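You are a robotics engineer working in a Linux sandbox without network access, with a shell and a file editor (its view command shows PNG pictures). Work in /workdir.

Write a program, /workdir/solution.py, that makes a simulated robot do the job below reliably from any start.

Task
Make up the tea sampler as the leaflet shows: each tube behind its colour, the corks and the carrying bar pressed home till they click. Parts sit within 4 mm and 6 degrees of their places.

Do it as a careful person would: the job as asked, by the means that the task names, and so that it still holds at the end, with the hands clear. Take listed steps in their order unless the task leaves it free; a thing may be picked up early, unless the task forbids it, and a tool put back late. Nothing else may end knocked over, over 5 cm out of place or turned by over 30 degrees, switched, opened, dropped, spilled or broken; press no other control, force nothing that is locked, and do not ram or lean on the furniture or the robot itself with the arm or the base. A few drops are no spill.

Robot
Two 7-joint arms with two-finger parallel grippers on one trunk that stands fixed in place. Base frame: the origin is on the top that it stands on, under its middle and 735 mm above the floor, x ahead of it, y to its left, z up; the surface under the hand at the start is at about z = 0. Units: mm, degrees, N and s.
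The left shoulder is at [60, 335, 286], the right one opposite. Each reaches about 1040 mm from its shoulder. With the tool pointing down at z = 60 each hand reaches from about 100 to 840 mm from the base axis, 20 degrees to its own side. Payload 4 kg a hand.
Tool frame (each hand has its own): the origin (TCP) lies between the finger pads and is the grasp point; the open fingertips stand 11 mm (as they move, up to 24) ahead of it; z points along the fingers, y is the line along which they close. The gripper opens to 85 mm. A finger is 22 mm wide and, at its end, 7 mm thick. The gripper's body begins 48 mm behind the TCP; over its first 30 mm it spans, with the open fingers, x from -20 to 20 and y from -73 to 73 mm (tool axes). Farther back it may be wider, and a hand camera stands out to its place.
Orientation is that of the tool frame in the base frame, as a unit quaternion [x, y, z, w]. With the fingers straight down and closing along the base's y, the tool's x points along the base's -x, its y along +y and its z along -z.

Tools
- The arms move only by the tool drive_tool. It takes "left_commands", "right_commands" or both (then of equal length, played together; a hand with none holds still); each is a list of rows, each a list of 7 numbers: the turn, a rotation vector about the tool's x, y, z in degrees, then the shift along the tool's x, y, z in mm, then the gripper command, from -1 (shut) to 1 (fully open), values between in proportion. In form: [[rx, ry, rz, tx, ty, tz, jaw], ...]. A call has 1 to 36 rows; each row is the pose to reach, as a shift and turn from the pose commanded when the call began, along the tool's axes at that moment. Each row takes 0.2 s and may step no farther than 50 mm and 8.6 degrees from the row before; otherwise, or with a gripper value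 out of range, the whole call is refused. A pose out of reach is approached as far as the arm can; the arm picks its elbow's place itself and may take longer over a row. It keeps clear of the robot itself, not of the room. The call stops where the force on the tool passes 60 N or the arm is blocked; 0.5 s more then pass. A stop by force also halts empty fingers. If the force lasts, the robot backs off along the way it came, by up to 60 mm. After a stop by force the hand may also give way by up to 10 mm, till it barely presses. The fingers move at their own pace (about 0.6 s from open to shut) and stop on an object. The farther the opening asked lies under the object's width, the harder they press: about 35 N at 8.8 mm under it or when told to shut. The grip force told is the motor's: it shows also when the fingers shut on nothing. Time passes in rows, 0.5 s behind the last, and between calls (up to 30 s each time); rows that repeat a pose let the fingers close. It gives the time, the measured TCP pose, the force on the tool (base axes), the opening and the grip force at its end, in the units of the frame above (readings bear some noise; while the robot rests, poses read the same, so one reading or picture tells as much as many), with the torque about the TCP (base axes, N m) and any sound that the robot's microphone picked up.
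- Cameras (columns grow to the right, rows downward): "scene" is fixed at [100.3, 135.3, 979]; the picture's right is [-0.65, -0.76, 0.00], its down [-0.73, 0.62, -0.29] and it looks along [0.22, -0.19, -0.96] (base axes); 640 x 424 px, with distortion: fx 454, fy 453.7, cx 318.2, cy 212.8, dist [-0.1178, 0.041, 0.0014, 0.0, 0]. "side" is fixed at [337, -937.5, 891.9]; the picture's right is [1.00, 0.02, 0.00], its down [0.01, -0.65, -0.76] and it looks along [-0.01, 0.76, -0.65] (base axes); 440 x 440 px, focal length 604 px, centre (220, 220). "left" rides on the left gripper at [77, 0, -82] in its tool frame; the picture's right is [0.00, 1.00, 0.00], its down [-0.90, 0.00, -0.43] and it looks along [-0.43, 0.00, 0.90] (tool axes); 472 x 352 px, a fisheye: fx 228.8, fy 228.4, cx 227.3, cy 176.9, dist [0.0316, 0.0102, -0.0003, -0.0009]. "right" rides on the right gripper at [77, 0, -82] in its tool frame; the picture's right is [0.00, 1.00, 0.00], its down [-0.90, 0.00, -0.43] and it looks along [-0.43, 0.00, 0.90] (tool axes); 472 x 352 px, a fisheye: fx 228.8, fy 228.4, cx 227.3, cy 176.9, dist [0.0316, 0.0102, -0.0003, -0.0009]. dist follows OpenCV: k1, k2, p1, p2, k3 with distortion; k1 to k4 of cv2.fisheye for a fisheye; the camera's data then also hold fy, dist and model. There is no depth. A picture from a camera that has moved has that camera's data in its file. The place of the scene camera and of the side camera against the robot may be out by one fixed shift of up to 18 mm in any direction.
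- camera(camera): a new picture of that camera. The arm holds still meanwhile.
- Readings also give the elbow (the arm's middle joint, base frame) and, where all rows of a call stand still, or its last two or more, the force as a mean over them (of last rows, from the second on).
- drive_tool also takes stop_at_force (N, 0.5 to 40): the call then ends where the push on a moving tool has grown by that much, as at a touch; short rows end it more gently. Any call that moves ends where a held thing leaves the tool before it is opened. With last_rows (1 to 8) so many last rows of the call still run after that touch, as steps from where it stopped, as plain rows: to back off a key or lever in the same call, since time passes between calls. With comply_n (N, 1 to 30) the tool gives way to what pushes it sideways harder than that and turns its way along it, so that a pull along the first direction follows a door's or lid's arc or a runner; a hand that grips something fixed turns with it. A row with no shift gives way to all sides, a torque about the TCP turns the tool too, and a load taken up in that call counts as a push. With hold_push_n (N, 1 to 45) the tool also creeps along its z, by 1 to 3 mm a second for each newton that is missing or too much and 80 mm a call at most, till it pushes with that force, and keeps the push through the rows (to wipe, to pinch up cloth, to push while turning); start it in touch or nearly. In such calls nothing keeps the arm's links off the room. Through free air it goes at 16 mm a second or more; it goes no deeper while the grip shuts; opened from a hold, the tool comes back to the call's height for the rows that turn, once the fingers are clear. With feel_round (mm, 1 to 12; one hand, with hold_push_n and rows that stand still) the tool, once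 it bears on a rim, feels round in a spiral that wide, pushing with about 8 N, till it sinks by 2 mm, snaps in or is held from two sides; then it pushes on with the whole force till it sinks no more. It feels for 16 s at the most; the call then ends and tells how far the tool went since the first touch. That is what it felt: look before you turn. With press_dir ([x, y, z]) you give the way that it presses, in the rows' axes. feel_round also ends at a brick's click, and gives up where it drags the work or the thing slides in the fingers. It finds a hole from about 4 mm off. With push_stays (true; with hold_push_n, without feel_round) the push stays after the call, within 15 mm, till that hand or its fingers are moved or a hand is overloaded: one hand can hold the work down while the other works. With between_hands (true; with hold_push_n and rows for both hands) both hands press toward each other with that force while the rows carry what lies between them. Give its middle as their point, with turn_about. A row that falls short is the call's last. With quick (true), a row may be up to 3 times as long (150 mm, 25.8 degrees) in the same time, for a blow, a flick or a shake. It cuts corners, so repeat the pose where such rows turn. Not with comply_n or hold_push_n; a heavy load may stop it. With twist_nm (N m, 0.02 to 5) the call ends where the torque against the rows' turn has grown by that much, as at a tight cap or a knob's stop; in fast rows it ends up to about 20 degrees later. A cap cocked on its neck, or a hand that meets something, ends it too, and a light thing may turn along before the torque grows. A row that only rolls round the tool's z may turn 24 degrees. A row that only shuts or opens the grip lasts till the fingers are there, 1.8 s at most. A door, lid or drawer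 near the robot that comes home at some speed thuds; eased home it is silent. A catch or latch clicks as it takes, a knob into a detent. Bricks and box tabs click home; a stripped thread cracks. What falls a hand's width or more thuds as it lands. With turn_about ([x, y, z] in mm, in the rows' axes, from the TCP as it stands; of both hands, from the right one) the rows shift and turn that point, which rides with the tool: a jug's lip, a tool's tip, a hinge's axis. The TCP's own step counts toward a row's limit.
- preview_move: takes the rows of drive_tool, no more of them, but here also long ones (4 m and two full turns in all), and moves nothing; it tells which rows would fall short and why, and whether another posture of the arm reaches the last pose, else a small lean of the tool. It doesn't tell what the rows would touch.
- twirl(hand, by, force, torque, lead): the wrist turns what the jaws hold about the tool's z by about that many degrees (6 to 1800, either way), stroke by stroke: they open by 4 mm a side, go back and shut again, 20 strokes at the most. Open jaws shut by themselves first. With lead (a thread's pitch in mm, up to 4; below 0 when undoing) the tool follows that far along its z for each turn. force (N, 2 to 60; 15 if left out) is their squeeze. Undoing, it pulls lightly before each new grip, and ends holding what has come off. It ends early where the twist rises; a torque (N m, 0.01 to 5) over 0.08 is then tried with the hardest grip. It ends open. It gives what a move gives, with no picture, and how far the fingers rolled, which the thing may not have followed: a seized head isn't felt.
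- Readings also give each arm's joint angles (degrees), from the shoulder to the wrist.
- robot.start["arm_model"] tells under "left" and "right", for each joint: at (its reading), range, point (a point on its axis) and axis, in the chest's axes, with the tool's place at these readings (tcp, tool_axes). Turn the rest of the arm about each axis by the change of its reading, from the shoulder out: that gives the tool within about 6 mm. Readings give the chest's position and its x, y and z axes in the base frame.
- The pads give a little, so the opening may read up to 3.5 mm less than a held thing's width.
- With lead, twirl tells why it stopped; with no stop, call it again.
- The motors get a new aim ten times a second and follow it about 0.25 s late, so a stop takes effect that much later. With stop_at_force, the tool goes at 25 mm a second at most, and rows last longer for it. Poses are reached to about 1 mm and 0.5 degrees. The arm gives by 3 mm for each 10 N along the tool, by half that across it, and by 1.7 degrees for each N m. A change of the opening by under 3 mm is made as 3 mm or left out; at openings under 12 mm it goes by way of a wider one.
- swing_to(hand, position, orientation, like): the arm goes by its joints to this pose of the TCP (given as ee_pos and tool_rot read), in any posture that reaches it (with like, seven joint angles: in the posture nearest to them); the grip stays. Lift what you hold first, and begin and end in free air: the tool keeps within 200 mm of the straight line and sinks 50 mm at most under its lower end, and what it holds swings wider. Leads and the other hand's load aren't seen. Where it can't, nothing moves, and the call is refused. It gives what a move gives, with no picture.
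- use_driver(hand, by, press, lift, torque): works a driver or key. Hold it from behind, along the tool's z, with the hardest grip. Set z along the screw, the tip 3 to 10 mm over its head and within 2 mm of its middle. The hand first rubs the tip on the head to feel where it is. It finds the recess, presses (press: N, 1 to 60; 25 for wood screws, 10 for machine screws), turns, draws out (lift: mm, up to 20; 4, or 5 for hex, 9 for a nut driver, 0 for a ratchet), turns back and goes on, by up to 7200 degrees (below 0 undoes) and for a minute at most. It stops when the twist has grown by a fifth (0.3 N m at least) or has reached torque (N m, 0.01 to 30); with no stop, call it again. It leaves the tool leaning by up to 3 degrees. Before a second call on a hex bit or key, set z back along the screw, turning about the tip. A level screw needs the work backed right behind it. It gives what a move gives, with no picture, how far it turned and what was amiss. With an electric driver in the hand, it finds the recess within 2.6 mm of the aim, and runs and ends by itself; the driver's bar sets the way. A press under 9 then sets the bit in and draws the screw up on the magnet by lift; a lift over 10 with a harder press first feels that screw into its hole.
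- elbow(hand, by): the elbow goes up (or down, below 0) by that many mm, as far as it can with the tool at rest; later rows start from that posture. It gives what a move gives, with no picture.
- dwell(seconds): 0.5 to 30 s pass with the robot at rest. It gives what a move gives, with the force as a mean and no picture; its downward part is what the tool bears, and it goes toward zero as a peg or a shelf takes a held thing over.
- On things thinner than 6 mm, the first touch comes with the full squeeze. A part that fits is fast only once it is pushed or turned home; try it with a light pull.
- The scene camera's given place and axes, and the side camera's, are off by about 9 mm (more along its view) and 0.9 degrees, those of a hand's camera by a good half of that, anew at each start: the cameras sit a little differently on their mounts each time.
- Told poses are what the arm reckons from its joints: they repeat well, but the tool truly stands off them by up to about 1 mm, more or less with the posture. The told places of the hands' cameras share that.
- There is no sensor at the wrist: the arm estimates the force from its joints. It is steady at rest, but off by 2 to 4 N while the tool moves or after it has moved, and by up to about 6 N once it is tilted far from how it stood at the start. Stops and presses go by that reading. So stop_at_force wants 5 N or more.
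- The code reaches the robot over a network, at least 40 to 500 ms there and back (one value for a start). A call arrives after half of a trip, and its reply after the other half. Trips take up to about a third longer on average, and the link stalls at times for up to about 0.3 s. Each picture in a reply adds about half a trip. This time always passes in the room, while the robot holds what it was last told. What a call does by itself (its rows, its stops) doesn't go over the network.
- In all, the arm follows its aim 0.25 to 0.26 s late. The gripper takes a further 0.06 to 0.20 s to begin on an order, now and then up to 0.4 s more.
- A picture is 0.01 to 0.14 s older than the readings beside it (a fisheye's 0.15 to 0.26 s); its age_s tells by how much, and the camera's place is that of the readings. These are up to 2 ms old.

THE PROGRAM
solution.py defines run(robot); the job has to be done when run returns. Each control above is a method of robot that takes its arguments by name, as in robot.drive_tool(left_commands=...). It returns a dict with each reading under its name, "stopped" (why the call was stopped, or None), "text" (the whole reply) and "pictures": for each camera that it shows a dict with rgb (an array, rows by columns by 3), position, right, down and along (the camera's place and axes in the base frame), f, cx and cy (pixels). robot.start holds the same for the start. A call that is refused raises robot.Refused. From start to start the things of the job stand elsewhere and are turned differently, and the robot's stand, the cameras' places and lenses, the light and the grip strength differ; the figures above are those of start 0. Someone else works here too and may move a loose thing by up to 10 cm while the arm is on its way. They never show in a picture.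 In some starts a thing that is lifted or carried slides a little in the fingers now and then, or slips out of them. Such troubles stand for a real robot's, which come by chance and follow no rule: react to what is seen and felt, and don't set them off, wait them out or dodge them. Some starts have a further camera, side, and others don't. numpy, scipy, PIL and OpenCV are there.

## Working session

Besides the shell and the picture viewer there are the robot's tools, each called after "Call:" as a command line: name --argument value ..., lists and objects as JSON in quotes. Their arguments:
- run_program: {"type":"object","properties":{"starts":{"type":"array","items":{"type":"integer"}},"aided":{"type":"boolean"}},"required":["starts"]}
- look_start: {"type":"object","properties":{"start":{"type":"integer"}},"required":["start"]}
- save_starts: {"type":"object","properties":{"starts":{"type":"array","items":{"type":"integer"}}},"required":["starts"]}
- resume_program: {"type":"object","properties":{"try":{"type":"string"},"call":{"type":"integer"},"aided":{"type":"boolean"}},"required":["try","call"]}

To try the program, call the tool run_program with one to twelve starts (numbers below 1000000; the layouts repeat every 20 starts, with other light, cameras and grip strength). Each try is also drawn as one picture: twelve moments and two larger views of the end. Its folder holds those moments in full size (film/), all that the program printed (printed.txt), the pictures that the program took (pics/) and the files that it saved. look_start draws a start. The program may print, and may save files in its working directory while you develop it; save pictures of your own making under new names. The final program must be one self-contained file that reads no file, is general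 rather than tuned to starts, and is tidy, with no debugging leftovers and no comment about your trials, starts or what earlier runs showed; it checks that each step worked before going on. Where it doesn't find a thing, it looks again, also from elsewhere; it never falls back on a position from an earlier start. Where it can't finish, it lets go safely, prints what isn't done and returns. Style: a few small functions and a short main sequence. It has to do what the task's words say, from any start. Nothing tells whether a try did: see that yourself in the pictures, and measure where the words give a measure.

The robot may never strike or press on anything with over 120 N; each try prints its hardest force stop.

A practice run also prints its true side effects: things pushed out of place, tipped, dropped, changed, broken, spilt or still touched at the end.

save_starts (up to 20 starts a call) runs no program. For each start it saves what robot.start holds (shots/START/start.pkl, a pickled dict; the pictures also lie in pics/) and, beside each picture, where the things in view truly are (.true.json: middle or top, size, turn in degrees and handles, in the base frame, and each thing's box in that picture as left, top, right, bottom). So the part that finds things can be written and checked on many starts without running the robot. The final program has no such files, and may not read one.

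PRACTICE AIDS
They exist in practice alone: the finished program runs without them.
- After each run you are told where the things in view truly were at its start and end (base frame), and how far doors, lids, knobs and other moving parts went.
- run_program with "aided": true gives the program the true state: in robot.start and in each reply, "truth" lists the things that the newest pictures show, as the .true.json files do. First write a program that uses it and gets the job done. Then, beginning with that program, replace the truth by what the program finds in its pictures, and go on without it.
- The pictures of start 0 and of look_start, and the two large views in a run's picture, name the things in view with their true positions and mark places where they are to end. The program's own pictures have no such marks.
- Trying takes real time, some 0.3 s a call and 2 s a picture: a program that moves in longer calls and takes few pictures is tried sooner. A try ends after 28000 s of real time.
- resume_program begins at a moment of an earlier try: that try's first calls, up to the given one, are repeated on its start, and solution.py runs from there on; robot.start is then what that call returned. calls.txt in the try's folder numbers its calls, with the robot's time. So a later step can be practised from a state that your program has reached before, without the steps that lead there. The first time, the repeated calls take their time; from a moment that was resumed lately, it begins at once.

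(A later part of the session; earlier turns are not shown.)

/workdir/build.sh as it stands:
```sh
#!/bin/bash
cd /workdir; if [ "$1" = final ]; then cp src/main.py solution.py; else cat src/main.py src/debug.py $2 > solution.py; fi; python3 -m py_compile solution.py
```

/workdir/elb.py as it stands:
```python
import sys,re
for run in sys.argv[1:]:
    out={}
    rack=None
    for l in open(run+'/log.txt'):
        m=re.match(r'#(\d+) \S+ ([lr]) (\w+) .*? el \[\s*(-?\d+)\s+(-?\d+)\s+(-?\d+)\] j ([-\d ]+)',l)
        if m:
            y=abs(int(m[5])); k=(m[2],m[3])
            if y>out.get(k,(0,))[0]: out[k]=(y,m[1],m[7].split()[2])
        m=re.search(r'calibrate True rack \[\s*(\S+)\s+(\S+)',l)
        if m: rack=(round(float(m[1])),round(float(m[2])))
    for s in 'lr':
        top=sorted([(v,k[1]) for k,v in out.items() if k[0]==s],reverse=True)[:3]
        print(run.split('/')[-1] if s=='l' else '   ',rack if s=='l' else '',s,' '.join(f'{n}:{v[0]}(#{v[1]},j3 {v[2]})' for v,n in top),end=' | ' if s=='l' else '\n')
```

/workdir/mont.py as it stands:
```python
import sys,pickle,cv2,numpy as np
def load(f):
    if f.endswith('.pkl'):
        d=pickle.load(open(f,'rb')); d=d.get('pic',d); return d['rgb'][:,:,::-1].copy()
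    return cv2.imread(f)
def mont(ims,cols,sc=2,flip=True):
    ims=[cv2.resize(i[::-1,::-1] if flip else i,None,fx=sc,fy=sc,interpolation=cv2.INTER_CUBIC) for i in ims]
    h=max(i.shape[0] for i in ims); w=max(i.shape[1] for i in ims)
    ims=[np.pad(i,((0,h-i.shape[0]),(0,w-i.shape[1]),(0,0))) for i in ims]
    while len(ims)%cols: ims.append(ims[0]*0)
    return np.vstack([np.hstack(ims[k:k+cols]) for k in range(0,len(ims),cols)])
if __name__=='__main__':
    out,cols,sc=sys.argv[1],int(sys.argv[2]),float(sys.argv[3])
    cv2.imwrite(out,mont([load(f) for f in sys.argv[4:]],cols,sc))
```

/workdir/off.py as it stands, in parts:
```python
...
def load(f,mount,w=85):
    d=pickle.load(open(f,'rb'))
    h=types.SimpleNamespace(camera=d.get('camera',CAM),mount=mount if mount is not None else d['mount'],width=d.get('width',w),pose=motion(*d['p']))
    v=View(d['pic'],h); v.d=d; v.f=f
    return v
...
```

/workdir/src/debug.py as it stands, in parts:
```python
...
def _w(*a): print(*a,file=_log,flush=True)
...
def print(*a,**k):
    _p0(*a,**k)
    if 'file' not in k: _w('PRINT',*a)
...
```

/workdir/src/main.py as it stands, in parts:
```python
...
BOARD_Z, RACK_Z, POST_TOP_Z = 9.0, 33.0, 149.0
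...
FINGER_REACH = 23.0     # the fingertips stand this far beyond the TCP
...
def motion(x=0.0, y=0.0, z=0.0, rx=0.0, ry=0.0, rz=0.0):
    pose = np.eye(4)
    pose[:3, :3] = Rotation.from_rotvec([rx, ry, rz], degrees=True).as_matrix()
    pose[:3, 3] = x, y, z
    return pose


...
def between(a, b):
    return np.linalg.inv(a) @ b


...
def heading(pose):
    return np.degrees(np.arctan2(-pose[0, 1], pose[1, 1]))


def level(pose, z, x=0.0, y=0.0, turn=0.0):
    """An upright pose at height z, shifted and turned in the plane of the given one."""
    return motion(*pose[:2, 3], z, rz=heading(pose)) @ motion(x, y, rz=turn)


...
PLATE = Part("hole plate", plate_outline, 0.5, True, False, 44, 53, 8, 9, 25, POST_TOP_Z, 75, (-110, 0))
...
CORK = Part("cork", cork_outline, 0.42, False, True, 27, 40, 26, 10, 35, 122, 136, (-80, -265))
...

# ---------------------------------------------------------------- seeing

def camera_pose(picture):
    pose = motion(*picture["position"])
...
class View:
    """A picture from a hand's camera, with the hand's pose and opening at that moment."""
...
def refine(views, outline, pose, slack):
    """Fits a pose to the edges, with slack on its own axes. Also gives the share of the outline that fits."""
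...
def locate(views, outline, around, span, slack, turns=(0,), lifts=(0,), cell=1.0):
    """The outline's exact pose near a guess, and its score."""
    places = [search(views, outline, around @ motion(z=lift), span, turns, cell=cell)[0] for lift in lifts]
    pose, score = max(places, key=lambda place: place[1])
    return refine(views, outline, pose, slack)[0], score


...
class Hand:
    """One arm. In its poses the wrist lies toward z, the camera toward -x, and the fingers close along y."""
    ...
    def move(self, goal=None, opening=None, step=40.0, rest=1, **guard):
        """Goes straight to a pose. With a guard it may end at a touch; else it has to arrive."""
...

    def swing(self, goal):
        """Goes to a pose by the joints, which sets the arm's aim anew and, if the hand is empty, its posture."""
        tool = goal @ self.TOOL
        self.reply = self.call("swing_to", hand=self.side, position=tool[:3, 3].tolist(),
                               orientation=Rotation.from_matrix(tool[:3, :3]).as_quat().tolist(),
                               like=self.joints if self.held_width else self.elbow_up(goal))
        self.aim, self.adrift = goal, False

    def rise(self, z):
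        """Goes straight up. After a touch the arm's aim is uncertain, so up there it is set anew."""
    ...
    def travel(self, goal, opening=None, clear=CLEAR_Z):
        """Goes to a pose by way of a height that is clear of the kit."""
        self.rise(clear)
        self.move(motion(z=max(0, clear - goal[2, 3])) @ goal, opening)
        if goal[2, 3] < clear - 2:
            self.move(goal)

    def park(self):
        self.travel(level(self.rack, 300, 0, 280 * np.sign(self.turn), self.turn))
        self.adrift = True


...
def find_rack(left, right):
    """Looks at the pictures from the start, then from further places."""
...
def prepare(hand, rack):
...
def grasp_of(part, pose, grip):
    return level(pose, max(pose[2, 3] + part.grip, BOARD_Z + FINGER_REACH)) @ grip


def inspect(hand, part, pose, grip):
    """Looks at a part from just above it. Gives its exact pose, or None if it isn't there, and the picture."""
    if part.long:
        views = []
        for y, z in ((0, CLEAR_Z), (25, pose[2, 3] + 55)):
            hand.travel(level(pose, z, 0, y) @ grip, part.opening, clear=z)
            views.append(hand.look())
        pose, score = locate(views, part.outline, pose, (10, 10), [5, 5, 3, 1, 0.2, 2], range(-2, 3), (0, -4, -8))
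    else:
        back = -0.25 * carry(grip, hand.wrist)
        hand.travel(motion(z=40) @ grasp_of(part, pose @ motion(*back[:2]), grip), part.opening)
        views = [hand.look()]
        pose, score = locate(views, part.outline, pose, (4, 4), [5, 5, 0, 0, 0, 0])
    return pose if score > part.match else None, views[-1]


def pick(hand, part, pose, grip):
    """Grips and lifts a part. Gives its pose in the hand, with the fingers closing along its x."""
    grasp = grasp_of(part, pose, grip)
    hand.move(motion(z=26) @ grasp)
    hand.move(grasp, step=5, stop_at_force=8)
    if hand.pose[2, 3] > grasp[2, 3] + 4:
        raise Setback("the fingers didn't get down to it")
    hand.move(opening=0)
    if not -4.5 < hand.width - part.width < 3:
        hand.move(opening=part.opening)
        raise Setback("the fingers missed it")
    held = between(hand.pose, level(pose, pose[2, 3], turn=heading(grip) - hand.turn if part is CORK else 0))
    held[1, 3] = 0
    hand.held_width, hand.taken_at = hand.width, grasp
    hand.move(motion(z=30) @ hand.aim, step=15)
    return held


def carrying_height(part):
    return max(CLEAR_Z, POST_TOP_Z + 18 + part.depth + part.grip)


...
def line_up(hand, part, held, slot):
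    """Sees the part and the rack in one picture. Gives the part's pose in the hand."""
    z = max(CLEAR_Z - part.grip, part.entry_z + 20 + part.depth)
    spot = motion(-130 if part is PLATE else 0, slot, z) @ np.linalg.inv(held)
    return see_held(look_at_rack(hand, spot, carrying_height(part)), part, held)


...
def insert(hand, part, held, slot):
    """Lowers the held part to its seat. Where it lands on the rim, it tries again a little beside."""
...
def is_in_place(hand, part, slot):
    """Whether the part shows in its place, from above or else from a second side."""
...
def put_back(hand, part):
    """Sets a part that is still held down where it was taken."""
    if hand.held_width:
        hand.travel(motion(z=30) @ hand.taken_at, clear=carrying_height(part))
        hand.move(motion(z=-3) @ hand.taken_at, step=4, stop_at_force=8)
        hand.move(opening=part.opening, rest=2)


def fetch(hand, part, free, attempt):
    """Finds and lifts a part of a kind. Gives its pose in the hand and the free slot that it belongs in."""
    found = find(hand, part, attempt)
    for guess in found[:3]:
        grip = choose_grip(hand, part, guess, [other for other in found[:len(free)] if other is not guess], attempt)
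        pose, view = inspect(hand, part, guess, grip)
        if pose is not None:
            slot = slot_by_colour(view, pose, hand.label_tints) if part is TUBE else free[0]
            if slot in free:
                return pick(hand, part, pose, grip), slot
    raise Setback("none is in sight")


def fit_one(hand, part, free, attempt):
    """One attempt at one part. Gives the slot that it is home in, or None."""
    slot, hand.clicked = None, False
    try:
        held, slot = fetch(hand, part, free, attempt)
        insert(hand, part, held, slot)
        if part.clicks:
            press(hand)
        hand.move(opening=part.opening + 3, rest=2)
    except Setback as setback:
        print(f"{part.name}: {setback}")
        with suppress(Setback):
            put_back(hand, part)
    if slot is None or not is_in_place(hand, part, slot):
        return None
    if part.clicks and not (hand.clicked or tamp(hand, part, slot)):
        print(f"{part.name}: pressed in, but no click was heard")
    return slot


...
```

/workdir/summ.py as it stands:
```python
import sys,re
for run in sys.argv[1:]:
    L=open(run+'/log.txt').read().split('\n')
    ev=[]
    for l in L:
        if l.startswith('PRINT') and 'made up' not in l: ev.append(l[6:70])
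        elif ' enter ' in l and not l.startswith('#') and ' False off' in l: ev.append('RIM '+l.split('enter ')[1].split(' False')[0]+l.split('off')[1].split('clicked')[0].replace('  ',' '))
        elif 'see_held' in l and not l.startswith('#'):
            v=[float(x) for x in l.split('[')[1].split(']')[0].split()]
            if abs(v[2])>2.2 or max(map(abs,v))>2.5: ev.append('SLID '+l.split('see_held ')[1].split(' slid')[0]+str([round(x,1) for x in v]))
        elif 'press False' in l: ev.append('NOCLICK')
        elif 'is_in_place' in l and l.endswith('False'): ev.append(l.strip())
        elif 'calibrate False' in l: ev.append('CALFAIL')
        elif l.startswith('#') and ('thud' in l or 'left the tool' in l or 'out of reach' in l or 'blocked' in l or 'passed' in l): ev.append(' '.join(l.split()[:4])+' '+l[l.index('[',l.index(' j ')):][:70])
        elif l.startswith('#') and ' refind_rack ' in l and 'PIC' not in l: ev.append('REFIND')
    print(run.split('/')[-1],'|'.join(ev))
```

```bash
cd /workdir; python3 summ.py runs/022_* | cut -c1-700; python3 elb.py runs/022_* | cut -c1-200
```

```text
022_start28 #129 183.7 l insert ['left hand out of reach, approached as far as the arm can: row 9 (row|#139 198.0 l insert ['left hand out of reach, approached as far as the arm can: row 8 (row|#149 212.5 l insert ['left hand out of reach, approached as far as the arm can: row 9 (row|#159 227.0 l insert ['left hand out of reach, approached as far as the arm can: row 9 (row|#169 241.4 l insert ['left hand out of reach, approached as far as the arm can: row 8 (row|RIM tube [ 0.3 -0.04 -0.21] |RIM tube [ 0.4 -0.8 -0.85] |tube: it doesn't go in|is_in_place tube -43.0 False|#217 310.3 l insert ['left hand out of reach, approached as far as the arm can: row 9 (row|RIM tube [-0.53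 -0.33 -1.61] |#23
022_start29 #125 200.1 l insert ['left hand out of reach, approached as far as the arm can: row 9 (row|#135 216.2 l insert ['left hand out of reach, approached as far as the arm can: row 8 (row|#145 232.8 l insert ['left hand out of reach, approached as far as the arm can: row 10 (ro|#155 250.0 l insert ['left hand out of reach, approached as far as the arm can: row 10 (ro|#165 266.4 l insert ['left hand out of reach, approached as far as the arm can: row 11 (ro|SLID tube[-0.1, 0.0, -3.3, -0.0, -0.0, 0.0]|SLID carrying bar[0.9, 0.0, -7.7, -1.6, 0.0, -0.3]
022_start30 SLID carrying bar[0.0, 0.0, -4.7, -1.2, -0.0, 0.1]
022_start31 RIM cork [0.21 0.75 0.14] |SLID carrying bar[0.1, 0.0, -3.9, -1.1, 0.0, -0.1]
022_start36 #31 56.5 r line_up ['stopped in row 4 (right hand): the held thing left the tool; the com|hole plate: it slipped from the fingers|is_in_place hole plate 0 False|hole plate: the fingers didn't get down to it|hole plate: the fingers didn't get down to it|hole plate: the fingers didn't get down to it|hole plate: the fingers didn't get down to it|hole plate: the fingers didn't get down to it|Stopped (no success with the hole plate). Not done: hole plate, 
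022_start49 #129 185.0 l insert ['left hand out of reach, approached as far as the arm can: row 9 (row|#139 199.6 l insert ['left hand out of reach, approached as far as the arm can: row 9 (row|RIM tube [ 0.07 -0.13 -0.98] |#157 225.7 l insert ['left hand out of reach, approached as far as the arm can: row 9 (row|#167 240.2 l insert ['left hand out of reach, approached as far as the arm can: row 9 (row|RIM tube [ 0.26 -0.1 -0.43] |RIM tube [-0.03 -1.04 -0.6 ] |tube: it doesn't go in|is_in_place tube -43.0 False|#215 309.8 l insert ['left hand out of reach, approached as far as the arm can: row 10 (ro|RIM tube [-0.01 -0.07 -1.93] |#233 337.1 l insert ['left hand out of reach, approached as fa
022_start50 
022_start56 SLID hole plate[0.3, -0.6, -2.5, -0.2, 0.0, 0.1]|SLID cork[0.2, -0.0, 2.8, -0.0, 0.0, -0.0]|SLID carrying bar[-0.7, 0.0, -7.3, 0.7, 0.0, -0.1]
022_start57 RIM tube [-0.23 -0.43 -1.83] |RIM tube [-0.47 0.16 -0.85] |RIM cork [0.21 0.76 0.17] 
022_start65 RIM tube [-0.22 -0.4 -1.6 ] |RIM tube [ 0.4  0.19 -0.81] |RIM tube [-0.18 -0.32 -1.87] |RIM tube [ 0.02 0.33 -1.2 ] |cork: the fingers missed it|cork: the fingers missed it|SLID carrying bar[0.2, -0.0, -2.6, -0.4, 0.0, 0.2]
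022_start68 #129 190.6 l insert ['left hand out of reach, approached as far as the arm can: row 10 (ro|#139 205.8 l insert ['left hand out of reach, approached as far as the arm can: row 10 (ro|#149 221.1 l insert ['left hand out of reach, approached as far as the arm can: row 10 (ro|#159 236.3 l insert ['left hand out of reach, approached as far as the arm can: row 10 (ro|#169 251.2 l insert ['left hand out of reach, approached as far as the arm can: row 9 (row|RIM tube [ 0.65 -0.2 -0.22] |RIM tube [-0.03 -0.71 -0.64] |tube: it doesn't go in|is_in_place tube -43.0 False|#217 323.1 l insert ['left hand out of reach, approached as far as the arm can: row 10 (ro|#227 338.1 l insert ['left hand
022_start77 SLID carrying bar[-0.3, -0.0, -6.8, 0.3, -0.0, -0.0]
022_start28 (371, 46) l pick:394(#250,j3 -28) inspect:384(#68,j3 -42) find:377(#87,j3 -56) |      r pick:421(#404,j3 -18) run:392(#3,j3 -56) inspect:387(#401,j3 -20)
022_start29 (371, 45) l find:407(#59,j3 -69) pick:404(#90,j3 -48) inspect:403(#88,j3 -50) |      r pick:407(#332,j3 -13) find:369(#246,j3 -51) inspect:359(#329,j3 -6)
022_start30 (421, -104) l line_up:351(#167,j3 8) inspect:328(#160,j3 11) find:318(#108,j3 -22) |      r run:518(#4,j3 -83) calibrate:439(#8,j3 -70) pick:436(#243,j3 -20)
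022_start31 (371, -4) l pick:375(#164,j3 -8) find:362(#60,j3 -45) inspect:358(#65,j3 -37) |      r pick:457(#302,j3 -18) inspect:419(#299,j3 -20) run:414(#3,j3 -59)
022_start36 (420, -104) l run:315(#96,j3 -12) park:294(#4,j3 5) |      r run:512(#3,j3 -83) calibrate:442(#7,j3 -70) find:351(#19,j3 -55)
022_start49 (372, 46) l run:393(#1,j3 -64) pick:392(#70,j3 -43) inspect:390(#68,j3 -45) |      r find:359(#371,j3 -44) pick:353(#405,j3 -10) inspect:343(#402,j3 -11)
022_start50 (422, -104) l line_up:361(#166,j3 26) inspect:324(#159,j3 27) find:317(#107,j3 -22) |      r run:530(#3,j3 -70) pick:436(#237,j3 -20) inspect:433(#234,j3 -26)
022_start56 (421, -104) l line_up:351(#166,j3 10) inspect:328(#159,j3 9) find:319(#83,j3 -23) |      r pick:448(#265,j3 -29) inspect:447(#263,j3 -31) find:432(#207,j3 -56)
022_start57 (421, -54) l line_up:357(#182,j3 12) find:342(#99,j3 -28) inspect:338(#175,j3 10) |      r run:473(#2,j3 -79) find:421(#231,j3 -56) inspect:410(#236,j3 -38)
022_start65 (421, 46) l find:404(#63,j3 -50) pick:387(#70,j3 -35) inspect:386(#68,j3 -36) |      r find:366(#269,j3 -40) run:350(#3,j3 -42) inspect:346(#305,j3 -18)
022_start68 (371, 46) l pick:396(#251,j3 -29) inspect:386(#248,j3 -34) find:380(#87,j3 -56) |      r run:395(#3,j3 -56) find:369(#319,j3 -51) pick:358(#407,j3 -19)
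022_start77 (421, -54) l find:362(#63,j3 -40) line_up:357(#170,j3 11) inspect:338(#163,j3 10) |      r run:556(#3,j3 72) pick:422(#246,j3 -27) inspect:422(#244,j3 -29)
```

```bash
cd /workdir && grep -n '^#1[12][0-9] \|^#13[0-2] ' runs/022_start28/log.txt | sed -E 's/F \[[^]]*\] //; s/^[0-9]+://' | cut -c1-420 | sed -n 5,22p; echo; n=$(grep -n 'enter tube False' runs/022_start65/log.txt | head -1 | cut -d: -f1); sed -n "$((n-24)),$((n+2))p" runs/022_start65/log.txt | cut -c1-200
```

```text
#114 PIC 033_l_find
#115 162.0 l inspect   [240.9, 333.0, 200.6] w 38.8 0.0 el [ 35 332 706] j -10 -3 -37 135 19 58 52 
#116 163.2 l inspect   [241.1, 332.7, 144.9] w 38.8 0.0 el [121 342 702] j -5 9 -38 142 31 47 32 
#117 PIC 034_l_inspect
#118 164.3 l pick   [240.7, 305.7, 130.5] w 38.8 0.2 el [160 333 694] j 2 14 -39 141 34 47 21 
#119 166.3 l pick  {'stop_at_force': 8} [241.0, 306.7, 104.9] w 38.8 0.0 el [199 321 683] j 6 20 -36 143 41 43 12 
#120 167.5 l pick   [241.0, 306.7, 104.9] w 24.8 37.1 el [199 321 683] j 6 20 -36 143 41 43 12 
#121 168.7 l pick   [240.6, 306.2, 135.4] w 24.8 37.5 el [152 335 696] j 1 13 -40 140 32 48 23 
#122 170.2 l line_up   [240.5, 305.8, 263.2] w 24.8 37.3 el [ -7 328 701] j -8 -8 -37 125 13 72 56 
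#123 172.8 l line_up   [370.4, 3.8, 263.0] w 24.8 36.6 el [287 195 613] j 32 40 -43 72 32 98 16 
#124 174.0 l line_up   [371.0, 3.7, 200.0] w 24.8 36.9 el [306 187 596] j 32 43 -42 78 34 89 13 
#125 PIC 035_l_line_up
#126 175.2 l enter   [371.0, 3.6, 200.3] w 24.8 37.2 el [306 187 596] j 32 43 -42 78 34 90 13 
#127 176.9 l enter  {'stop_at_force': 8} [370.9, 4.0, 180.1] w 24.8 37.1 el [311 183 590] j 32 44 -42 80 35 87 12 
#128 181.3 l enter  {'stop_at_force': 5} [370.8, 3.7, 166.3] w 24.8 36.6 el [315 179 585] j 32 45 -41 81 35 85 11 
#129 183.7 l insert  {'stop_at_force': 8} [370.4, 3.8, 136.5] w 24.8 37.3 el [322 171 574] j 32 47 -40 83 36 81 10 ['left hand out of reach, approached as far as the arm can: row 9 (row 9: the arm would meet the other arm; short by 6.0 mm and 0.0 degrees)']
#130 PIC 036_l_insert
#131 185.5 l line_up   [369.9, 3.6, 263.4] w 24.8 36.6 el [287 195 613] j 32 40 -43 72 32 98 16 

    choose_grip turn 90 tilt -0 reach 361
#67 95.7 l inspect   [391.7, 275.5, 199.9] F [-1.0, 0.7, -1.6] w 39.6 0.2 el [159 380 692] j -23 16 -40 114 12 54 68 
#68 96.9 l inspect   [391.0, 275.6, 144.8] F [-0.1, 0.8, -1.1] w 39.6 0.0 el [201 386 678] j -19 22 -36 120 18 44 62 
#69 PIC 024_l_inspect
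    locate tube_outline [391.22 276.72 104.     0.     0.    -0.1 ] score 0.54 d [-0.4   0.77  0.    0.    0.    0.  ] TRUE red tea tube d [0.22 0.72 0.  ] yaw -90.0 tilt 0
    slot_by_colour 0.0 [0.79 1.4  0.09 0.74 1.03]
#70 98.2 l pick   [391.2, 276.6, 130.8] F [-0.2, 0.4, -0.5] w 39.6 0.1 el [213 387 674] j -18 23 -35 121 20 42 60 
#71 100.3 l pick  {'stop_at_force': 8} [391.1, 276.4, 105.0] F [-1.3, 0.0, 0.1] w 39.6 0.1 el [235 385 664] j -16 26 -32 123 23 37 57 
#72 101.8 l pick   [391.2, 276.5, 105.2] F [-1.3, 0.0, 0.5] w 24.8 29.1 el [235 385 665] j -16 26 -32 123 23 37 57 
#73 103.0 l pick   [390.8, 276.6, 135.2] F [-0.2, 0.3, -1.9] w 24.8 30.0 el [208 387 676] j -18 23 -36 120 20 42 61 
    pick tube held [  0.22   0.    -1.2   -0.13  -0.   -89.94]
#74 104.7 l line_up   [391.2, 276.8, 263.8] F [-1.1, -0.3, -1.9] w 24.8 29.6 el [119 367 701] j -26 10 -41 107 7 66 73 
#75 106.9 l line_up   [421.1, 45.4, 263.0] F [-1.4, 0.7, -1.1] w 24.8 30.3 el [255 298 658] j 11 28 -42 85 19 74 35 
#76 108.3 l line_up   [421.4, 45.8, 200.1] F [0.0, -0.3, -0.8] w 24.8 30.0 el [276 289 645] j 12 32 -40 92 22 64 32 
#77 PIC 025_l_line_up
    look_at_rack rack [421.28  46.12  -0.14] share 0.85
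    locate tube_outline [421.66  46.02 198.3    0.07  -0.01  -0.22] score 0.28 d [ 0.26 -0.   -0.6   0.   -0.   -0.  ] TRUE red tea tube d [ 0.66  1.02 -0.7 ] yaw -90.0 tilt 0
    see_held tube slid [ 0.26  0.   -0.6  -0.   -0.    0.  ]
#78 109.6 l enter   [421.4, 45.6, 200.3] F [-0.1, -0.3, -0.8] w 24.8 29.5 el [276 289 645] j 12 32 -40 92 22 64 32 
       err [ 0.38 -0.3   0.1 ] [0.   0.   0.04]
#79 111.3 l enter  {'stop_at_force': 8} [420.8, 45.9, 181.3] F [-0.4, 0.3, -0.5] w 24.8 29.2 el [283 285 640] j 13 33 -39 94 23 61 31 
       err [-0.22 -0.    0.5 ] [0.   0.   0.04]
#80 115.4 l enter  {'stop_at_force': 5} [420.8, 45.5, 170.2] F [-0.5, 1.5, 0.6] w 24.8 29.5 el [288 283 636] j 13 34 -38 95 24 60 31 ['stopped in row 17 (left hand): touch']
       err [-0.22 -0.4   3.4 ] [0.   0.   0.04]
    enter tube False off [-0.22 -0.4  -1.6 ] clicked False
#81 116.8 l line_up   [421.2, 46.3, 263.0] F [-0.8, 1.9, -0.5] w 24.8 29.8 el [253 297 658] j 12 28 -41 85 19 74 35 
#82 117.7 l line_up swing_to  [421.3, 46.3, 263.1] F [-0.8, 1.8, -0.4] w 24.8 30.0 el [253 297 658] j 12 28 -41 85 19 74 35 
```

```bash
cd /workdir && python3 - <<'E'
import pickle,glob
for run in ('022_start77','022_start57','022_start56'):
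    last={}
    for f in sorted(glob.glob(f'runs/{run}/*_?_*.pkl')):
        d=pickle.load(open(f,'rb'))
        for t in d['truth'] or []:
            if 'tube' in t['name']:
                k=t['name'][:5]; v=(t['yaw'],t['tilt'])
                if k in last and (abs(v[0]-last[k][0])>2 or abs(v[1]-last[k][1])>1): print(run,f.split('/')[-1],k,last[k],v,t['centre'])
                last[k]=v
E
grep ' park' runs/022_start28/log.txt | cut -c1-160; grep ' park' runs/020_start28/log.txt | cut -c1-160; grep -c . runs/022_start77/log.txt; grep 'insert' runs/022_start77/log.txt | sed -n 2,6p | cut -c1-220;  grep 'insert' runs/020_start37/log.txt | sed -n 2,6p | cut -c1-220
```

```text
022_start77 030_l_line_up.pkl green (-90.0, 0) (-83.0, 0) [421.0, 32.0, 152.0]
022_start77 040_l_line_up.pkl white (-90.0, 0) (-83.0, 0) [421.0, -140.0, 152.0]
022_start77 045_l_line_up.pkl yello (-90.0, 0) (-79.0, 0) [420.0, -11.0, 152.0]
022_start57 024_l_line_up.pkl red t (-90.0, 0) (-97.0, 0) [421.0, -54.0, 151.0]
022_start57 041_l_line_up.pkl white (-90.0, 0) (-80.0, 0) [422.0, -141.0, 151.0]
022_start56 044_l_line_up.pkl yello (-90.0, 0) (-79.0, 0) [421.0, -61.0, 152.0]
#8 12.6 l park   [367.4, 327.8, 300.1] F [-0.4, -1.0, -0.4] w 85.2 0.1 el [ 68 339 706] j -22 2 -22 106 1 72 89 
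#47 67.6 r park   [369.7, -233.9, 299.6] F [1.7, -0.3, 0.1] w 56.4 0.2 el [  87 -330  706] j 13 4 -4 104 0 72 73 
#290 419.0 l park   [371.4, 327.0, 300.4] F [-0.7, 1.2, -0.6] w 41.6 0.0 el [ 73 337 706] j -6 2 -6 106 0 72 90 
#449 644.6 r park   [369.7, -234.1, 300.2] F [0.0, -0.4, -1.9] w 35.2 0.0 el [  85 -330  706] j 13 3 -4 104 0 72 73 
#8 13.6 l park   [368.1, 347.3, 299.9] F [0.5, -0.7, -0.2] w 85.2 0.1 el [ 70 381 704] j -68 8 -71 105 8 72 175 
#47 70.6 r park   [368.1, -253.8, 300.1] F [0.6, -1.2, -0.9] w 56.4 0.0 el [  86 -357  705] j -34 6 -52 104 4 72 161 
#183 280.6 l park   [370.6, 319.7, 290.9] F [-0.3, 0.2, -0.3] w 41.6 0.0 el [211 590 581] j -57 46 -110 106 43 93 112 ['the left upper arm leant on something, u
551
#81 138.1 l insert  {'stop_at_force': 8} [420.3, -54.1, 122.8] F [0.6, 0.5, 2.1] w 24.8 43.0 el [307 189 596] j 31 43 -27 84 22 58 26 ['stopped in row 14 (left hand): touch']
#105 177.7 l insert  {'stop_at_force': 8} [421.1, 31.8, 122.8] F [-0.5, 0.9, 1.1] w 24.8 42.4 el [281 232 630] j 25 35 -21 97 16 51 37 ['stopped in row 14 (left hand): touch']
#129 217.1 l insert  {'stop_at_force': 8} [420.8, -97.6, 122.9] F [-0.4, 2.1, 2.9] w 24.8 42.4 el [306 154 579] j 37 46 -24 76 20 62 26 ['stopped in row 14 (left hand): touch']
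#153 258.9 l insert  {'stop_at_force': 8} [421.2, -139.8, 123.0] F [0.3, 0.3, 2.0] w 24.8 42.6 el [246  82 571] j 54 47 4 69 -3 64 40 ['stopped in row 14 (left hand): touch']
#177 299.0 l insert  {'stop_at_force': 8} [421.1, -10.8, 122.7] F [-0.2, 1.5, 1.8] w 24.4 43.1 el [240 158 625] j 45 36 3 92 -2 52 49 ['stopped in row 14 (left hand): touch']
#77 124.0 l insert  {'stop_at_force': 8} [421.2, 32.1, 122.8] F [-2.1, 2.3, 0.5] w 24.8 32.7 el [273 224 633] j 28 35 -18 97 13 50 39 ['stopped in row 14 (left hand): touch']
#101 159.1 l insert  {'stop_at_force': 8} [420.5, -54.0, 122.9] F [0.5, 0.4, -0.8] w 24.8 32.6 el [288 173 603] j 36 41 -19 84 15 57 32 ['stopped in row 14 (left hand): touch']
#125 194.8 l insert  {'stop_at_force': 8} [421.3, -96.9, 123.3] F [-0.9, 1.9, 2.0] w 24.8 32.4 el [296 149 583] j 39 45 -21 77 17 61 28 ['stopped in row 13 (left hand): touch']
#149 230.9 l insert  {'stop_at_force': 8} [421.9, -10.1, 123.1] F [-0.9, 0.6, -0.1] w 24.8 33.5 el [286 205 618] j 30 38 -21 91 16 54 34 ['stopped in row 14 (left hand): touch']
#173 266.7 l insert  {'stop_at_force': 8} [421.6, -139.8, 122.8] F [-0.7, 1.6, 1.2] w 24.8 32.0 el [293 116 563] j 44 49 -18 68 15 65 28 ['stopped in row 14 (left hand): touch']
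```

```bash
cd /workdir && n=$(grep -n 'PIC 030_l_line_up' runs/022_start77/log.txt | cut -d: -f1); sed -n "$((n-19)),$((n+4))p" runs/022_start77/log.txt | cut -c1-200; grep -E 'choose_grip|pick tube' runs/022_start77/log.txt | sed -n 2,11p
```

```text
#87 147.5 l find   [411.3, 206.3, 239.8] F [-0.4, 1.0, 0.2] w 85.2 0.0 el [165 339 693] j -2 15 -26 104 7 62 108 
#88 PIC 027_l_find
#89 150.1 l find   [411.4, 205.8, 240.0] F [-0.2, 1.3, 0.1] w 85.2 0.1 el [160 328 694] j 4 14 -18 104 5 62 66 
#90 PIC 028_l_find
    search (291,146):0.68 (291,206):0.60 (390,236):0.47 (290,266):0.46 (385,172):0.30 (423,89):0.26 (308,166):0.24 (429,64):0.22 (411,48):0.20 (286,170):0.19 (387,81):0.18 (283,236):0.18
    choose_grip turn 90 tilt -0 reach 325
#91 152.6 l inspect   [291.0, 145.9, 199.9] F [0.7, 2.2, 0.1] w 39.2 0.1 el [115 320 703] j 16 8 -24 121 4 52 47 
#92 154.0 l inspect   [290.6, 146.0, 145.2] F [0.5, 1.0, 1.1] w 39.2 0.1 el [160 303 694] j 19 15 -23 126 9 40 42 
#93 PIC 029_l_inspect
    locate tube_outline [291.07 145.78 104.     0.     0.     0.02] score 0.60 d [-0.2  -0.11  0.    0.    0.    0.  ] TRUE green tea tube d [ 0.07 -0.22  0.  ] yaw -90.0 tilt 0
    slot_by_colour 86.0 [0.43 0.9  0.97 0.77 0.05]
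#94 155.6 l pick   [291.2, 145.7, 131.0] F [1.4, 1.4, 1.2] w 39.2 0.0 el [173 296 690] j 20 17 -23 128 10 37 40 
#95 157.8 l pick  {'stop_at_force': 8} [290.8, 145.8, 105.0] F [0.4, 0.7, 1.6] w 39.2 0.0 el [196 282 681] j 22 20 -21 130 13 32 38 
#96 159.3 l pick   [290.8, 145.9, 105.0] F [0.5, 0.6, 1.8] w 24.8 42.5 el [196 282 681] j 22 20 -21 130 13 32 37 
#97 160.7 l pick   [290.7, 146.0, 135.5] F [0.0, 0.7, 0.5] w 24.8 42.7 el [169 299 691] j 19 16 -23 127 10 38 41 
    pick tube held [ -0.12   0.    -1.    -0.13  -0.13 -89.98]
#98 162.5 l line_up   [290.6, 146.0, 263.1] F [1.1, 0.9, 0.3] w 24.8 42.5 el [ 76 332 706] j 14 2 -25 113 1 65 51 
#99 164.5 l line_up   [421.6, 31.7, 262.9] F [0.2, 1.3, -0.6] w 24.8 42.9 el [230 263 665] j 24 26 -24 84 11 73 41 
#100 165.9 l line_up   [420.8, 32.3, 199.6] F [0.4, 2.0, 1.2] w 24.8 42.4 el [249 252 654] j 24 29 -23 91 13 62 40 
#101 PIC 030_l_line_up
    look_at_rack rack [421.25 -54.06   0.02] share 0.95
    locate tube_outline [420.92  32.18 198.61  -0.06   0.07   0.02] score 0.38 d [ 0.12 -0.    0.01 -0.    0.   -0.  ] TRUE green tea tube d [-0.08  0.18 -0.39] yaw -83.0 tilt 0
    see_held tube slid [ 0.12 -0.    0.01 -0.    0.    0.  ]
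#102 167.6 l enter   [420.9, 32.2, 200.0] F [0.2, 2.0, 1.2] w 24.8 43.0 el [249 252 654] j 24 29 -23 91 13 62 40 
    choose_grip turn 90 tilt -0 reach 388
    pick tube held [  0.16   0.    -0.9    0.13  -0.   -90.13]
    choose_grip turn 90 tilt -0 reach 325
    pick tube held [ -0.12   0.    -1.    -0.13  -0.13 -89.98]
    choose_grip turn 90 tilt -0 reach 294
    pick tube held [  0.03   0.    -0.9   -0.38   0.   -89.96]
    choose_grip turn 90 tilt -0 reach 367
    pick tube held [  0.12   0.    -1.2    0.13  -0.   -89.9 ]
    choose_grip turn 90 tilt -0 reach 272
    pick tube held [ -0.3    0.    -0.8   -0.13   0.   -89.82]
```

```bash
cd /workdir && ls runs/022_start36/*.pkl | sed -n 9,20p; python3 mont.py v/a.png 2 1.5 runs/022_start36/01[0-1]_r*.pkl runs/022_start36/01[6-7]_r*.pkl; grep -E '^#(2[89]|3[01]|4[4-7]) |locate plate' runs/022_start36/log.txt | sed -E 's/ el \[[^]]*\] j [-0-9 ]+//' | cut -c1-230 | head -14
```

```text
runs/022_start36/009_r_find.pkl
runs/022_start36/010_r_inspect.pkl
runs/022_start36/011_r_inspect.pkl
runs/022_start36/012_r_is_in_place.pkl
runs/022_start36/013_r_is_in_place.pkl
runs/022_start36/014_r_find.pkl
runs/022_start36/015_r_find.pkl
runs/022_start36/016_r_inspect.pkl
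runs/022_start36/017_r_inspect.pkl
runs/022_start36/018_r_find.pkl
runs/022_start36/019_r_find.pkl
runs/022_start36/020_r_inspect.pkl
    locate plate_outline [ 310.34 -104.16   24.17   -0.2    -0.03   -0.  ] score 0.83 d [-0.1   0.07 -0.83 -0.2  -0.03 -0.06] TRUE hole plate d [-0.66 -0.16 -0.83] yaw -90.0 tilt 0
#28 52.1 r pick  {'stop_at_force': 8} [309.4, -103.8, 32.8] F [0.4, 1.5, 0.6] w 53.2 0.1
#29 53.8 r pick   [309.8, -103.9, 33.0] F [0.4, 1.0, 0.7] w 43.9 33.5
#30 55.0 r pick   [309.9, -104.0, 62.8] F [-0.8, 1.6, -1.5] w 43.9 33.8
#31 56.5 r line_up   [310.2, -104.2, 191.2] F [0.5, 0.8, -2.1] w 0.0 24.4['stopped in row 4 (right hand): the held thing left the tool; the commanded pose is now the measured one']
    locate plate_outline [ 418.05 -105.07   75.      0.      0.     -0.11] score 0.08 d [-2.23 -0.66  0.    0.    0.   -0.  ] TRUE sampler rack d [  4.05  -1.07 -74.  ] yaw -90.0 tilt 0
    locate plate_outline [ 418.86 -101.42   75.      0.      0.     -0.18] score 0.14 d [-1.25  2.39  0.    0.    0.    0.  ] TRUE sampler rack d [  4.86   2.58 -74.  ] yaw -90.0 tilt 0
#44 71.1 r inspect   [347.3, -81.2, 80.4] F [0.0, -0.8, -0.5] w 53.2 0.1
#45 PIC 017_r_inspect
    locate plate_outline [ 348.24 -105.75   19.87   -0.7     0.02    0.09] score 0.76 d [ 0.64  0.84 -5.13 -0.7   0.02  0.27] TRUE hole plate d [ 0.24 -0.75 -7.13] yaw -90.0 tilt 14
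#46 72.6 r pick   [348.2, -106.3, 58.2] F [-1.0, 1.2, -0.2] w 53.2 0.1
#47 73.9 r pick  {'stop_at_force': 8} [348.5, -105.6, 53.2] F [0.4, 1.5, 1.4] w 53.6 0.4['stopped in row 3 (right hand): touch']
    locate plate_outline [ 348.31 -105.49   20.39   -0.32    0.03   -0.02] score 0.76 d [-0.79 -0.4  -4.61 -0.32  0.03  0.16] TRUE hole plate d [ 0.31 -0.49 -6.61] yaw -90.0 tilt 14
    locate plate_outline [ 348.26 -105.77   19.46   -0.76    0.02    0.13] score 0.74 d [ 0.67 -0.68 -5.54 -0.76  0.02  0.31] TRUE hole plate d [ 0.26 -0.77 -7.54] yaw -90.0 tilt 14
```

View /workdir/v/a.png

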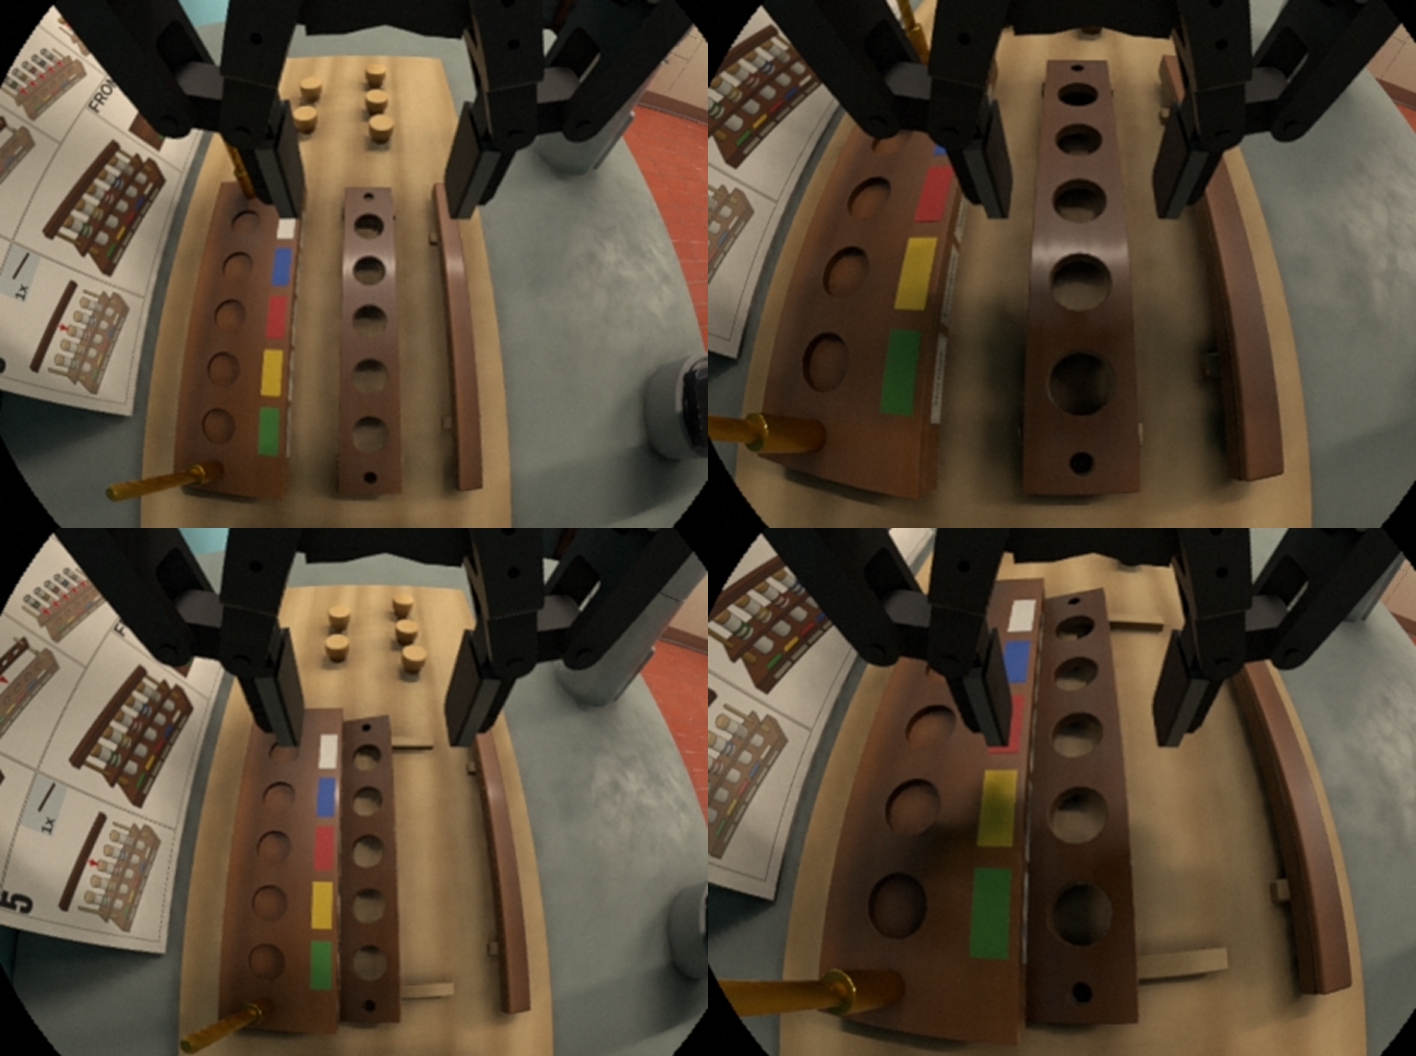

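```bash
cd /workdir && cat > offl.py <<'E'
import pickle,glob,numpy as np,importlib.util,sys
spec=importlib.util.spec_from_file_location('m','/workdir/src/main.py'); M=importlib.util.module_from_spec(spec); spec.loader.exec_module(M)
np.set_printoptions(precision=2,suppress=True,linewidth=200)
def load(f):
    d=pickle.load(open(f,'rb'))
    class H: camera=d['camera']; mount=d['mount']; width=d['width']; pose=M.motion(*d['p'])
    v=M.View(d['pic'],H); v.d=d; return v
def six(p): return np.r_[p[:3,3],M.Rotation.from_matrix(p[:3,:3]).as_rotvec(degrees=True)]
def true(v,name): return [t for t in v.d['truth'] if name in t['name']]
def pairs(run,tag):
    fs=sorted(glob.glob(f'{run}/*_r_{tag}.pkl')); n=lambda f:int(f.split('/')[-1][:3])
    return [(a,b) for a,b in zip(fs,fs[1:]) if n(b)==n(a)+1]
E
cat > o10.py <<'E'
from offl import *
for run in sorted(glob.glob('runs/02[012]_*')+glob.glob('runs/019_start17')):
    for a,b in pairs(run,'inspect')[:2]:
        vs=[load(a),load(b)]
        t=true(vs[0],'plate')[0]
        if t['centre'][2]>40 or abs(vs[1].hand[0,3]-t['centre'][0])>10: continue
        g=M.motion(t['centre'][0]+1,t['centre'][1]-1,25,rz=(t['yaw']+180)%180-90)
        p,s=M.locate(vs,M.plate_outline,g,(10,10),[5,5,3,1,10,2],range(-2,3),(0,-4,-8))
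        q,sh=M.refine(vs,M.plate_outline,p,[5,5,3,1,10,2])
        if t['tilt'] or abs(six(q)[4])>1.5: print(a[5:],t['centre'],t['tilt'],six(p),round(s,2),six(q),round(sh,2))
        else: print(round(six(q)[4],1),round(sh,2),end='; ')
E
python3 o10.py; python3 - <<'E'
import sys; sys.path.insert(0,'/workdir')
from offl import *
for r in ('022_start65','020_start25'):
    print([ (true(load(f),'plate')[0]['tilt'],f[-12:-4]) for f in sorted(glob.glob(f'/workdir/runs/{r}/01[0-4]_r_*.pkl'))])
E
```

```text
019_start17/011_r_inspect.pkl [311.0, -54.0, 21.0] 0 [309.83 -53.37  26.36   1.04  -5.13  -0.11] 0.82 [309.76 -53.07  26.74   1.15  -5.4   -0.09] 0.55
019_start17/017_r_inspect.pkl [339.0, -54.0, 20.0] 19 [339.42 -53.77  24.31   0.77  17.79  -0.01] 0.67 [339.5  -53.28  25.15   1.05  19.08   0.08] 0.64
-1.2 0.8; 0.6 0.8; -0.9 0.76; -0.2 0.77; -0.4 0.63; 0.0 0.74; -0.9 0.78; 020_start23/011_r_inspect.pkl [308.0, 21.0, 21.0] 0 [308.03  21.38  24.14  -0.17  -2.18  -7.9 ] 0.82 [308.    21.39  24.12  -0.22  -2.68  -7.9 ] 0.66
020_start25/011_r_inspect.pkl [330.0, 9.0, 18.0] 2 [329.38   9.1   21.63  -2.19  -0.47   0.69] 0.74 [329.4    9.02  21.48  -2.29  -0.23   0.68] 0.76
-1.0 0.59; 020_start37/010_r_inspect.pkl [311.0, -54.0, 21.0] 0 [311.47 -53.4   24.55  -0.11  -2.21  -0.08] 0.84 [311.48 -53.43  24.52  -0.11  -2.23  -0.08] 0.76
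-0.5 0.79; -1.3 0.75; 021_start41/024_r_inspect.pkl [316.0, 30.0, 21.0] 11 [316.15  29.7   23.39   1.04  12.31   7.2 ] 0.69 [316.16  29.74  23.56   1.14  12.9    7.22] 0.68
-0.9 0.8; -1.0 0.85; -0.8 0.86; -1.5 0.71; 022_start28/011_r_inspect.pkl [261.0, 63.0, 21.0] 0 [261.04  62.71  23.86   0.31  -1.87   8.98] 0.79 [261.04  62.71  23.86   0.32  -1.94   8.98] 0.64
-1.3 0.72; 022_start30/010_r_inspect.pkl [311.0, -104.0, 21.0] 0 [ 311.42 -104.33   24.25    0.08   -1.63   -0.1 ] 0.83 [ 311.42 -104.36   24.22    0.07   -1.6    -0.1 ] 0.67
-1.5 0.74; 022_start36/010_r_inspect.pkl [311.0, -104.0, 21.0] 0 [ 310.26 -104.18   24.11   -0.19   -2.34   -0.02] 0.83 [ 310.27 -104.19   24.08   -0.21   -2.49   -0.04] 0.71
022_start36/016_r_inspect.pkl [348.0, -105.0, 18.0] 14 [ 348.93 -105.38   21.26   -0.14   13.53    0.06] 0.77 [ 348.95 -105.37   21.27   -0.14   13.82    0.05] 0.66
-0.4 0.82; 022_start50/010_r_inspect.pkl [311.0, -104.0, 21.0] 0 [ 311.02 -103.41   23.48    0.14   -2.75   -0.11] 0.79 [ 311.02 -103.45   23.42    0.12   -2.85   -0.12] 0.62
-1.0 0.74; 022_start57/010_r_inspect.pkl [311.0, -54.0, 21.0] 0 [310.8  -54.7   25.08   0.28  -1.85  -0.02] 0.84 [310.82 -54.81  25.     0.28  -1.57  -0.03] 0.69
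022_start65/011_r_inspect.pkl [330.0, 9.0, 18.0] 2 [329.85   9.39  22.07  -1.71  -4.06   0.82] 0.81 [329.84   9.37  21.89  -1.85  -4.42   0.81] 0.67
0.8 0.66; -0.0 0.66; [(2, '0_r_find'), (2, '_inspect'), (2, '_inspect'), (2, '_line_up'), (0, 'in_place')]
[(2, '0_r_find'), (2, '_inspect'), (2, '_inspect'), (2, '_line_up'), (0, 'in_place')]
```

```bash
cd /workdir && python3 - <<'E'
s=open('src/main.py').read()
def rep(a,b):
    global s
    assert s.count(a)==1,a
    s=s.replace(a,b)
rep("""        self.travel(level(self.rack, 300, 0, 280 * np.sign(self.turn), self.turn))
        self.adrift = True
""","""        self.travel(level(self.rack, 300, 0, 340 * np.sign(self.turn), self.turn))
        self.swing(self.aim)
        self.adrift = True
""")
rep("""    def swing(self, goal):""","""    def let_go(self):
        self.move(opening=self.width + 12, rest=2)

    def swing(self, goal):""")
rep("""def level(pose, z""","""def roll(pose):
    return np.degrees(np.arcsin(-pose[2, 0]))


def level(pose, z""")
rep("""

# ---------------------------------------------------------------- seeing""","""PLATE_BY_WALL = PLATE._replace(width=14.5, opening=23)      # with one finger in the middle hole
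WALL_X = 14.75


# ---------------------------------------------------------------- seeing""")
rep("""    return level(pose, max(pose[2, 3] + part.grip, BOARD_Z + FINGER_REACH)) @ grip
""","""    grasp = pose @ motion(z=part.grip) @ grip
    return grasp @ motion(z=max(0, BOARD_Z + FINGER_REACH - grasp[2, 3]))
""")
rep("""        pose, score = locate(views, part.outline, pose, (10, 10), [5, 5, 3, 1, 0.2, 2], range(-2, 3), (0, -4, -8))
""","""        pose, score = locate(views, part.outline, pose, (10, 10), [5, 5, 3, 1, 0.2, 2], range(-2, 3), range(-8, 17, 4))
        leaning = refine(views, part.outline, pose, [5, 5, 3, 1, 10, 2])[0]
        pose = leaning if part is PLATE and abs(roll(leaning)) > 8 else level(pose, pose[2, 3])
""")
rep("    hand.move(motion(z=26) @ grasp)\n","    hand.move(grasp @ motion(z=26))\n")
rep("""    held = between(hand.pose, level(pose, pose[2, 3], turn=heading(grip) - hand.turn if part is CORK else 0))
    held[1, 3] = 0
""","""    held = between(hand.pose, pose @ motion(rz=heading(grip) - hand.turn if part is CORK else 0))
    held[1, 3] = between(grasp, pose)[1, 3]
""")
rep("""        hand.move(opening=part.opening, rest=2)
""","""        hand.let_go()
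""")
rep("        hand.move(opening=part.opening + 3, rest=2)\n","        hand.let_go()\n")
rep("""            if slot in free:
                return pick""","""            if part is PLATE and (roll(pose) or attempt % 3 == 2):
                return pick_by_wall(hand, pose, grip), slot
            if slot in free:
                return pick""")
rep("""def carrying_height(part):""","""def pick_by_wall(hand, pose, grip):
    \"\"\"Takes a plate that leans or is hemmed in by the wall of its middle hole, on the side with more room.\"\"\"
    side = np.sign(PLATE.area[0] - between(hand.rack, pose)[0, 3])
    hand.move(opening=PLATE_BY_WALL.opening)
    return pick(hand, PLATE_BY_WALL, pose, motion(side * WALL_X) @ grip)


def carrying_height(part):""")
open('src/main.py','w').write(s)
E
grep -n "roll(pose) or" src/main.py; grep -n '' runs/022_start36/calls.txt | sed -n 30,36p | cut -c1-150
```

```text
661:            if part is PLATE and (roll(pose) or attempt % 3 == 2):
30:30 55.0 s drive_tool
31:31 56.5 s drive_tool
32:32 57.7 s drive_tool
33:33 59.6 s swing_to
34:34 61.0 s drive_tool
35:35 61.1 s camera
36:36 62.3 s drive_tool
```

```bash
cd /workdir && python3 - <<'E'
s=open('src/main.py').read()
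def rep(a,b):
    global s
    assert s.count(a)==1,a
    s=s.replace(a,b)
rep('''def roll(pose):
    return np.degrees(np.arcsin(-pose[2, 0]))
''','''def leans(pose):
    return abs(pose[2, 0]) > np.sin(np.radians(8))
''')
rep("""        leaning = refine(views, part.outline, pose, [5, 5, 3, 1, 10, 2])[0]
        pose = leaning if part is PLATE and abs(roll(leaning)) > 8 else level(pose, pose[2, 3])
""","""        rolled = refine(views, part.outline, pose, [5, 5, 3, 1, 10, 2])[0]
        pose = rolled if part is PLATE and leans(rolled) else level(pose, pose[2, 3])
""")
rep("(roll(pose) or attempt","(leans(pose) or attempt")
open('src/main.py','w').write(s)
E
cat > x1.py <<'E'


import random as _rd
def _state(robot,name):
    r=robot.camera(camera='scene'); r2=robot.camera(camera='right')
    ts=[t for t in r['truth']+r2['truth'] if t['name']==name]
    return ' '.join(sorted({f"{t['centre']} {t['foot_top_z']} yaw {t['yaw']} tilt {t['tilt']}" for t in ts}))
def _drop(hand,part,held):
    hand.rise(120)
    at=level(hand.rack,_rd.uniform(80,190),part.area[0]+_rd.uniform(-30,30),_rd.uniform(-8,8),_rd.uniform(-5,5))@motion(ry=_rd.uniform(-25,25))
    hand.move(at@np.linalg.inv(held)); hand.let_go(); hand.adrift=True; hand.rise(250)
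def run(robot):
    _pk.dump(dict(robot.start),open('start.pkl','wb'))
    left, right = Hand(robot, "left", 90), Hand(robot, "right", -90)
    _rd.seed(int(robot.start['pictures']['right']['rgb'].sum()))
    left.rise(360); right.rise(360)
    left.rack = right.rack = find_rack(left, right); left.park(); prepare(right,right.rack)
    for k in range(11):
        for attempt in range(1,6):
            try:
                held,slot=fetch(right,PLATE,[0],attempt)
                held=line_up(right,PLATE,held,0)
                _w('RES got',attempt,round(right.width),[t['tilt'] for t in _truth[0] if t['name']=='hole plate']); break
            except Setback as e: _w('RES',e); put_back(right,PLATE)
        else: return
        if k>=8 and right.width<20 or k==10: break
        _drop(right,PLATE,held); _w('RES dropped',_state(robot,'hole plate'))
    insert(right,PLATE,held,0); right.let_go(); _w('RES in',is_in_place(right,PLATE,0))
E
./build.sh dev x1.py
```

```text
(no output)
```

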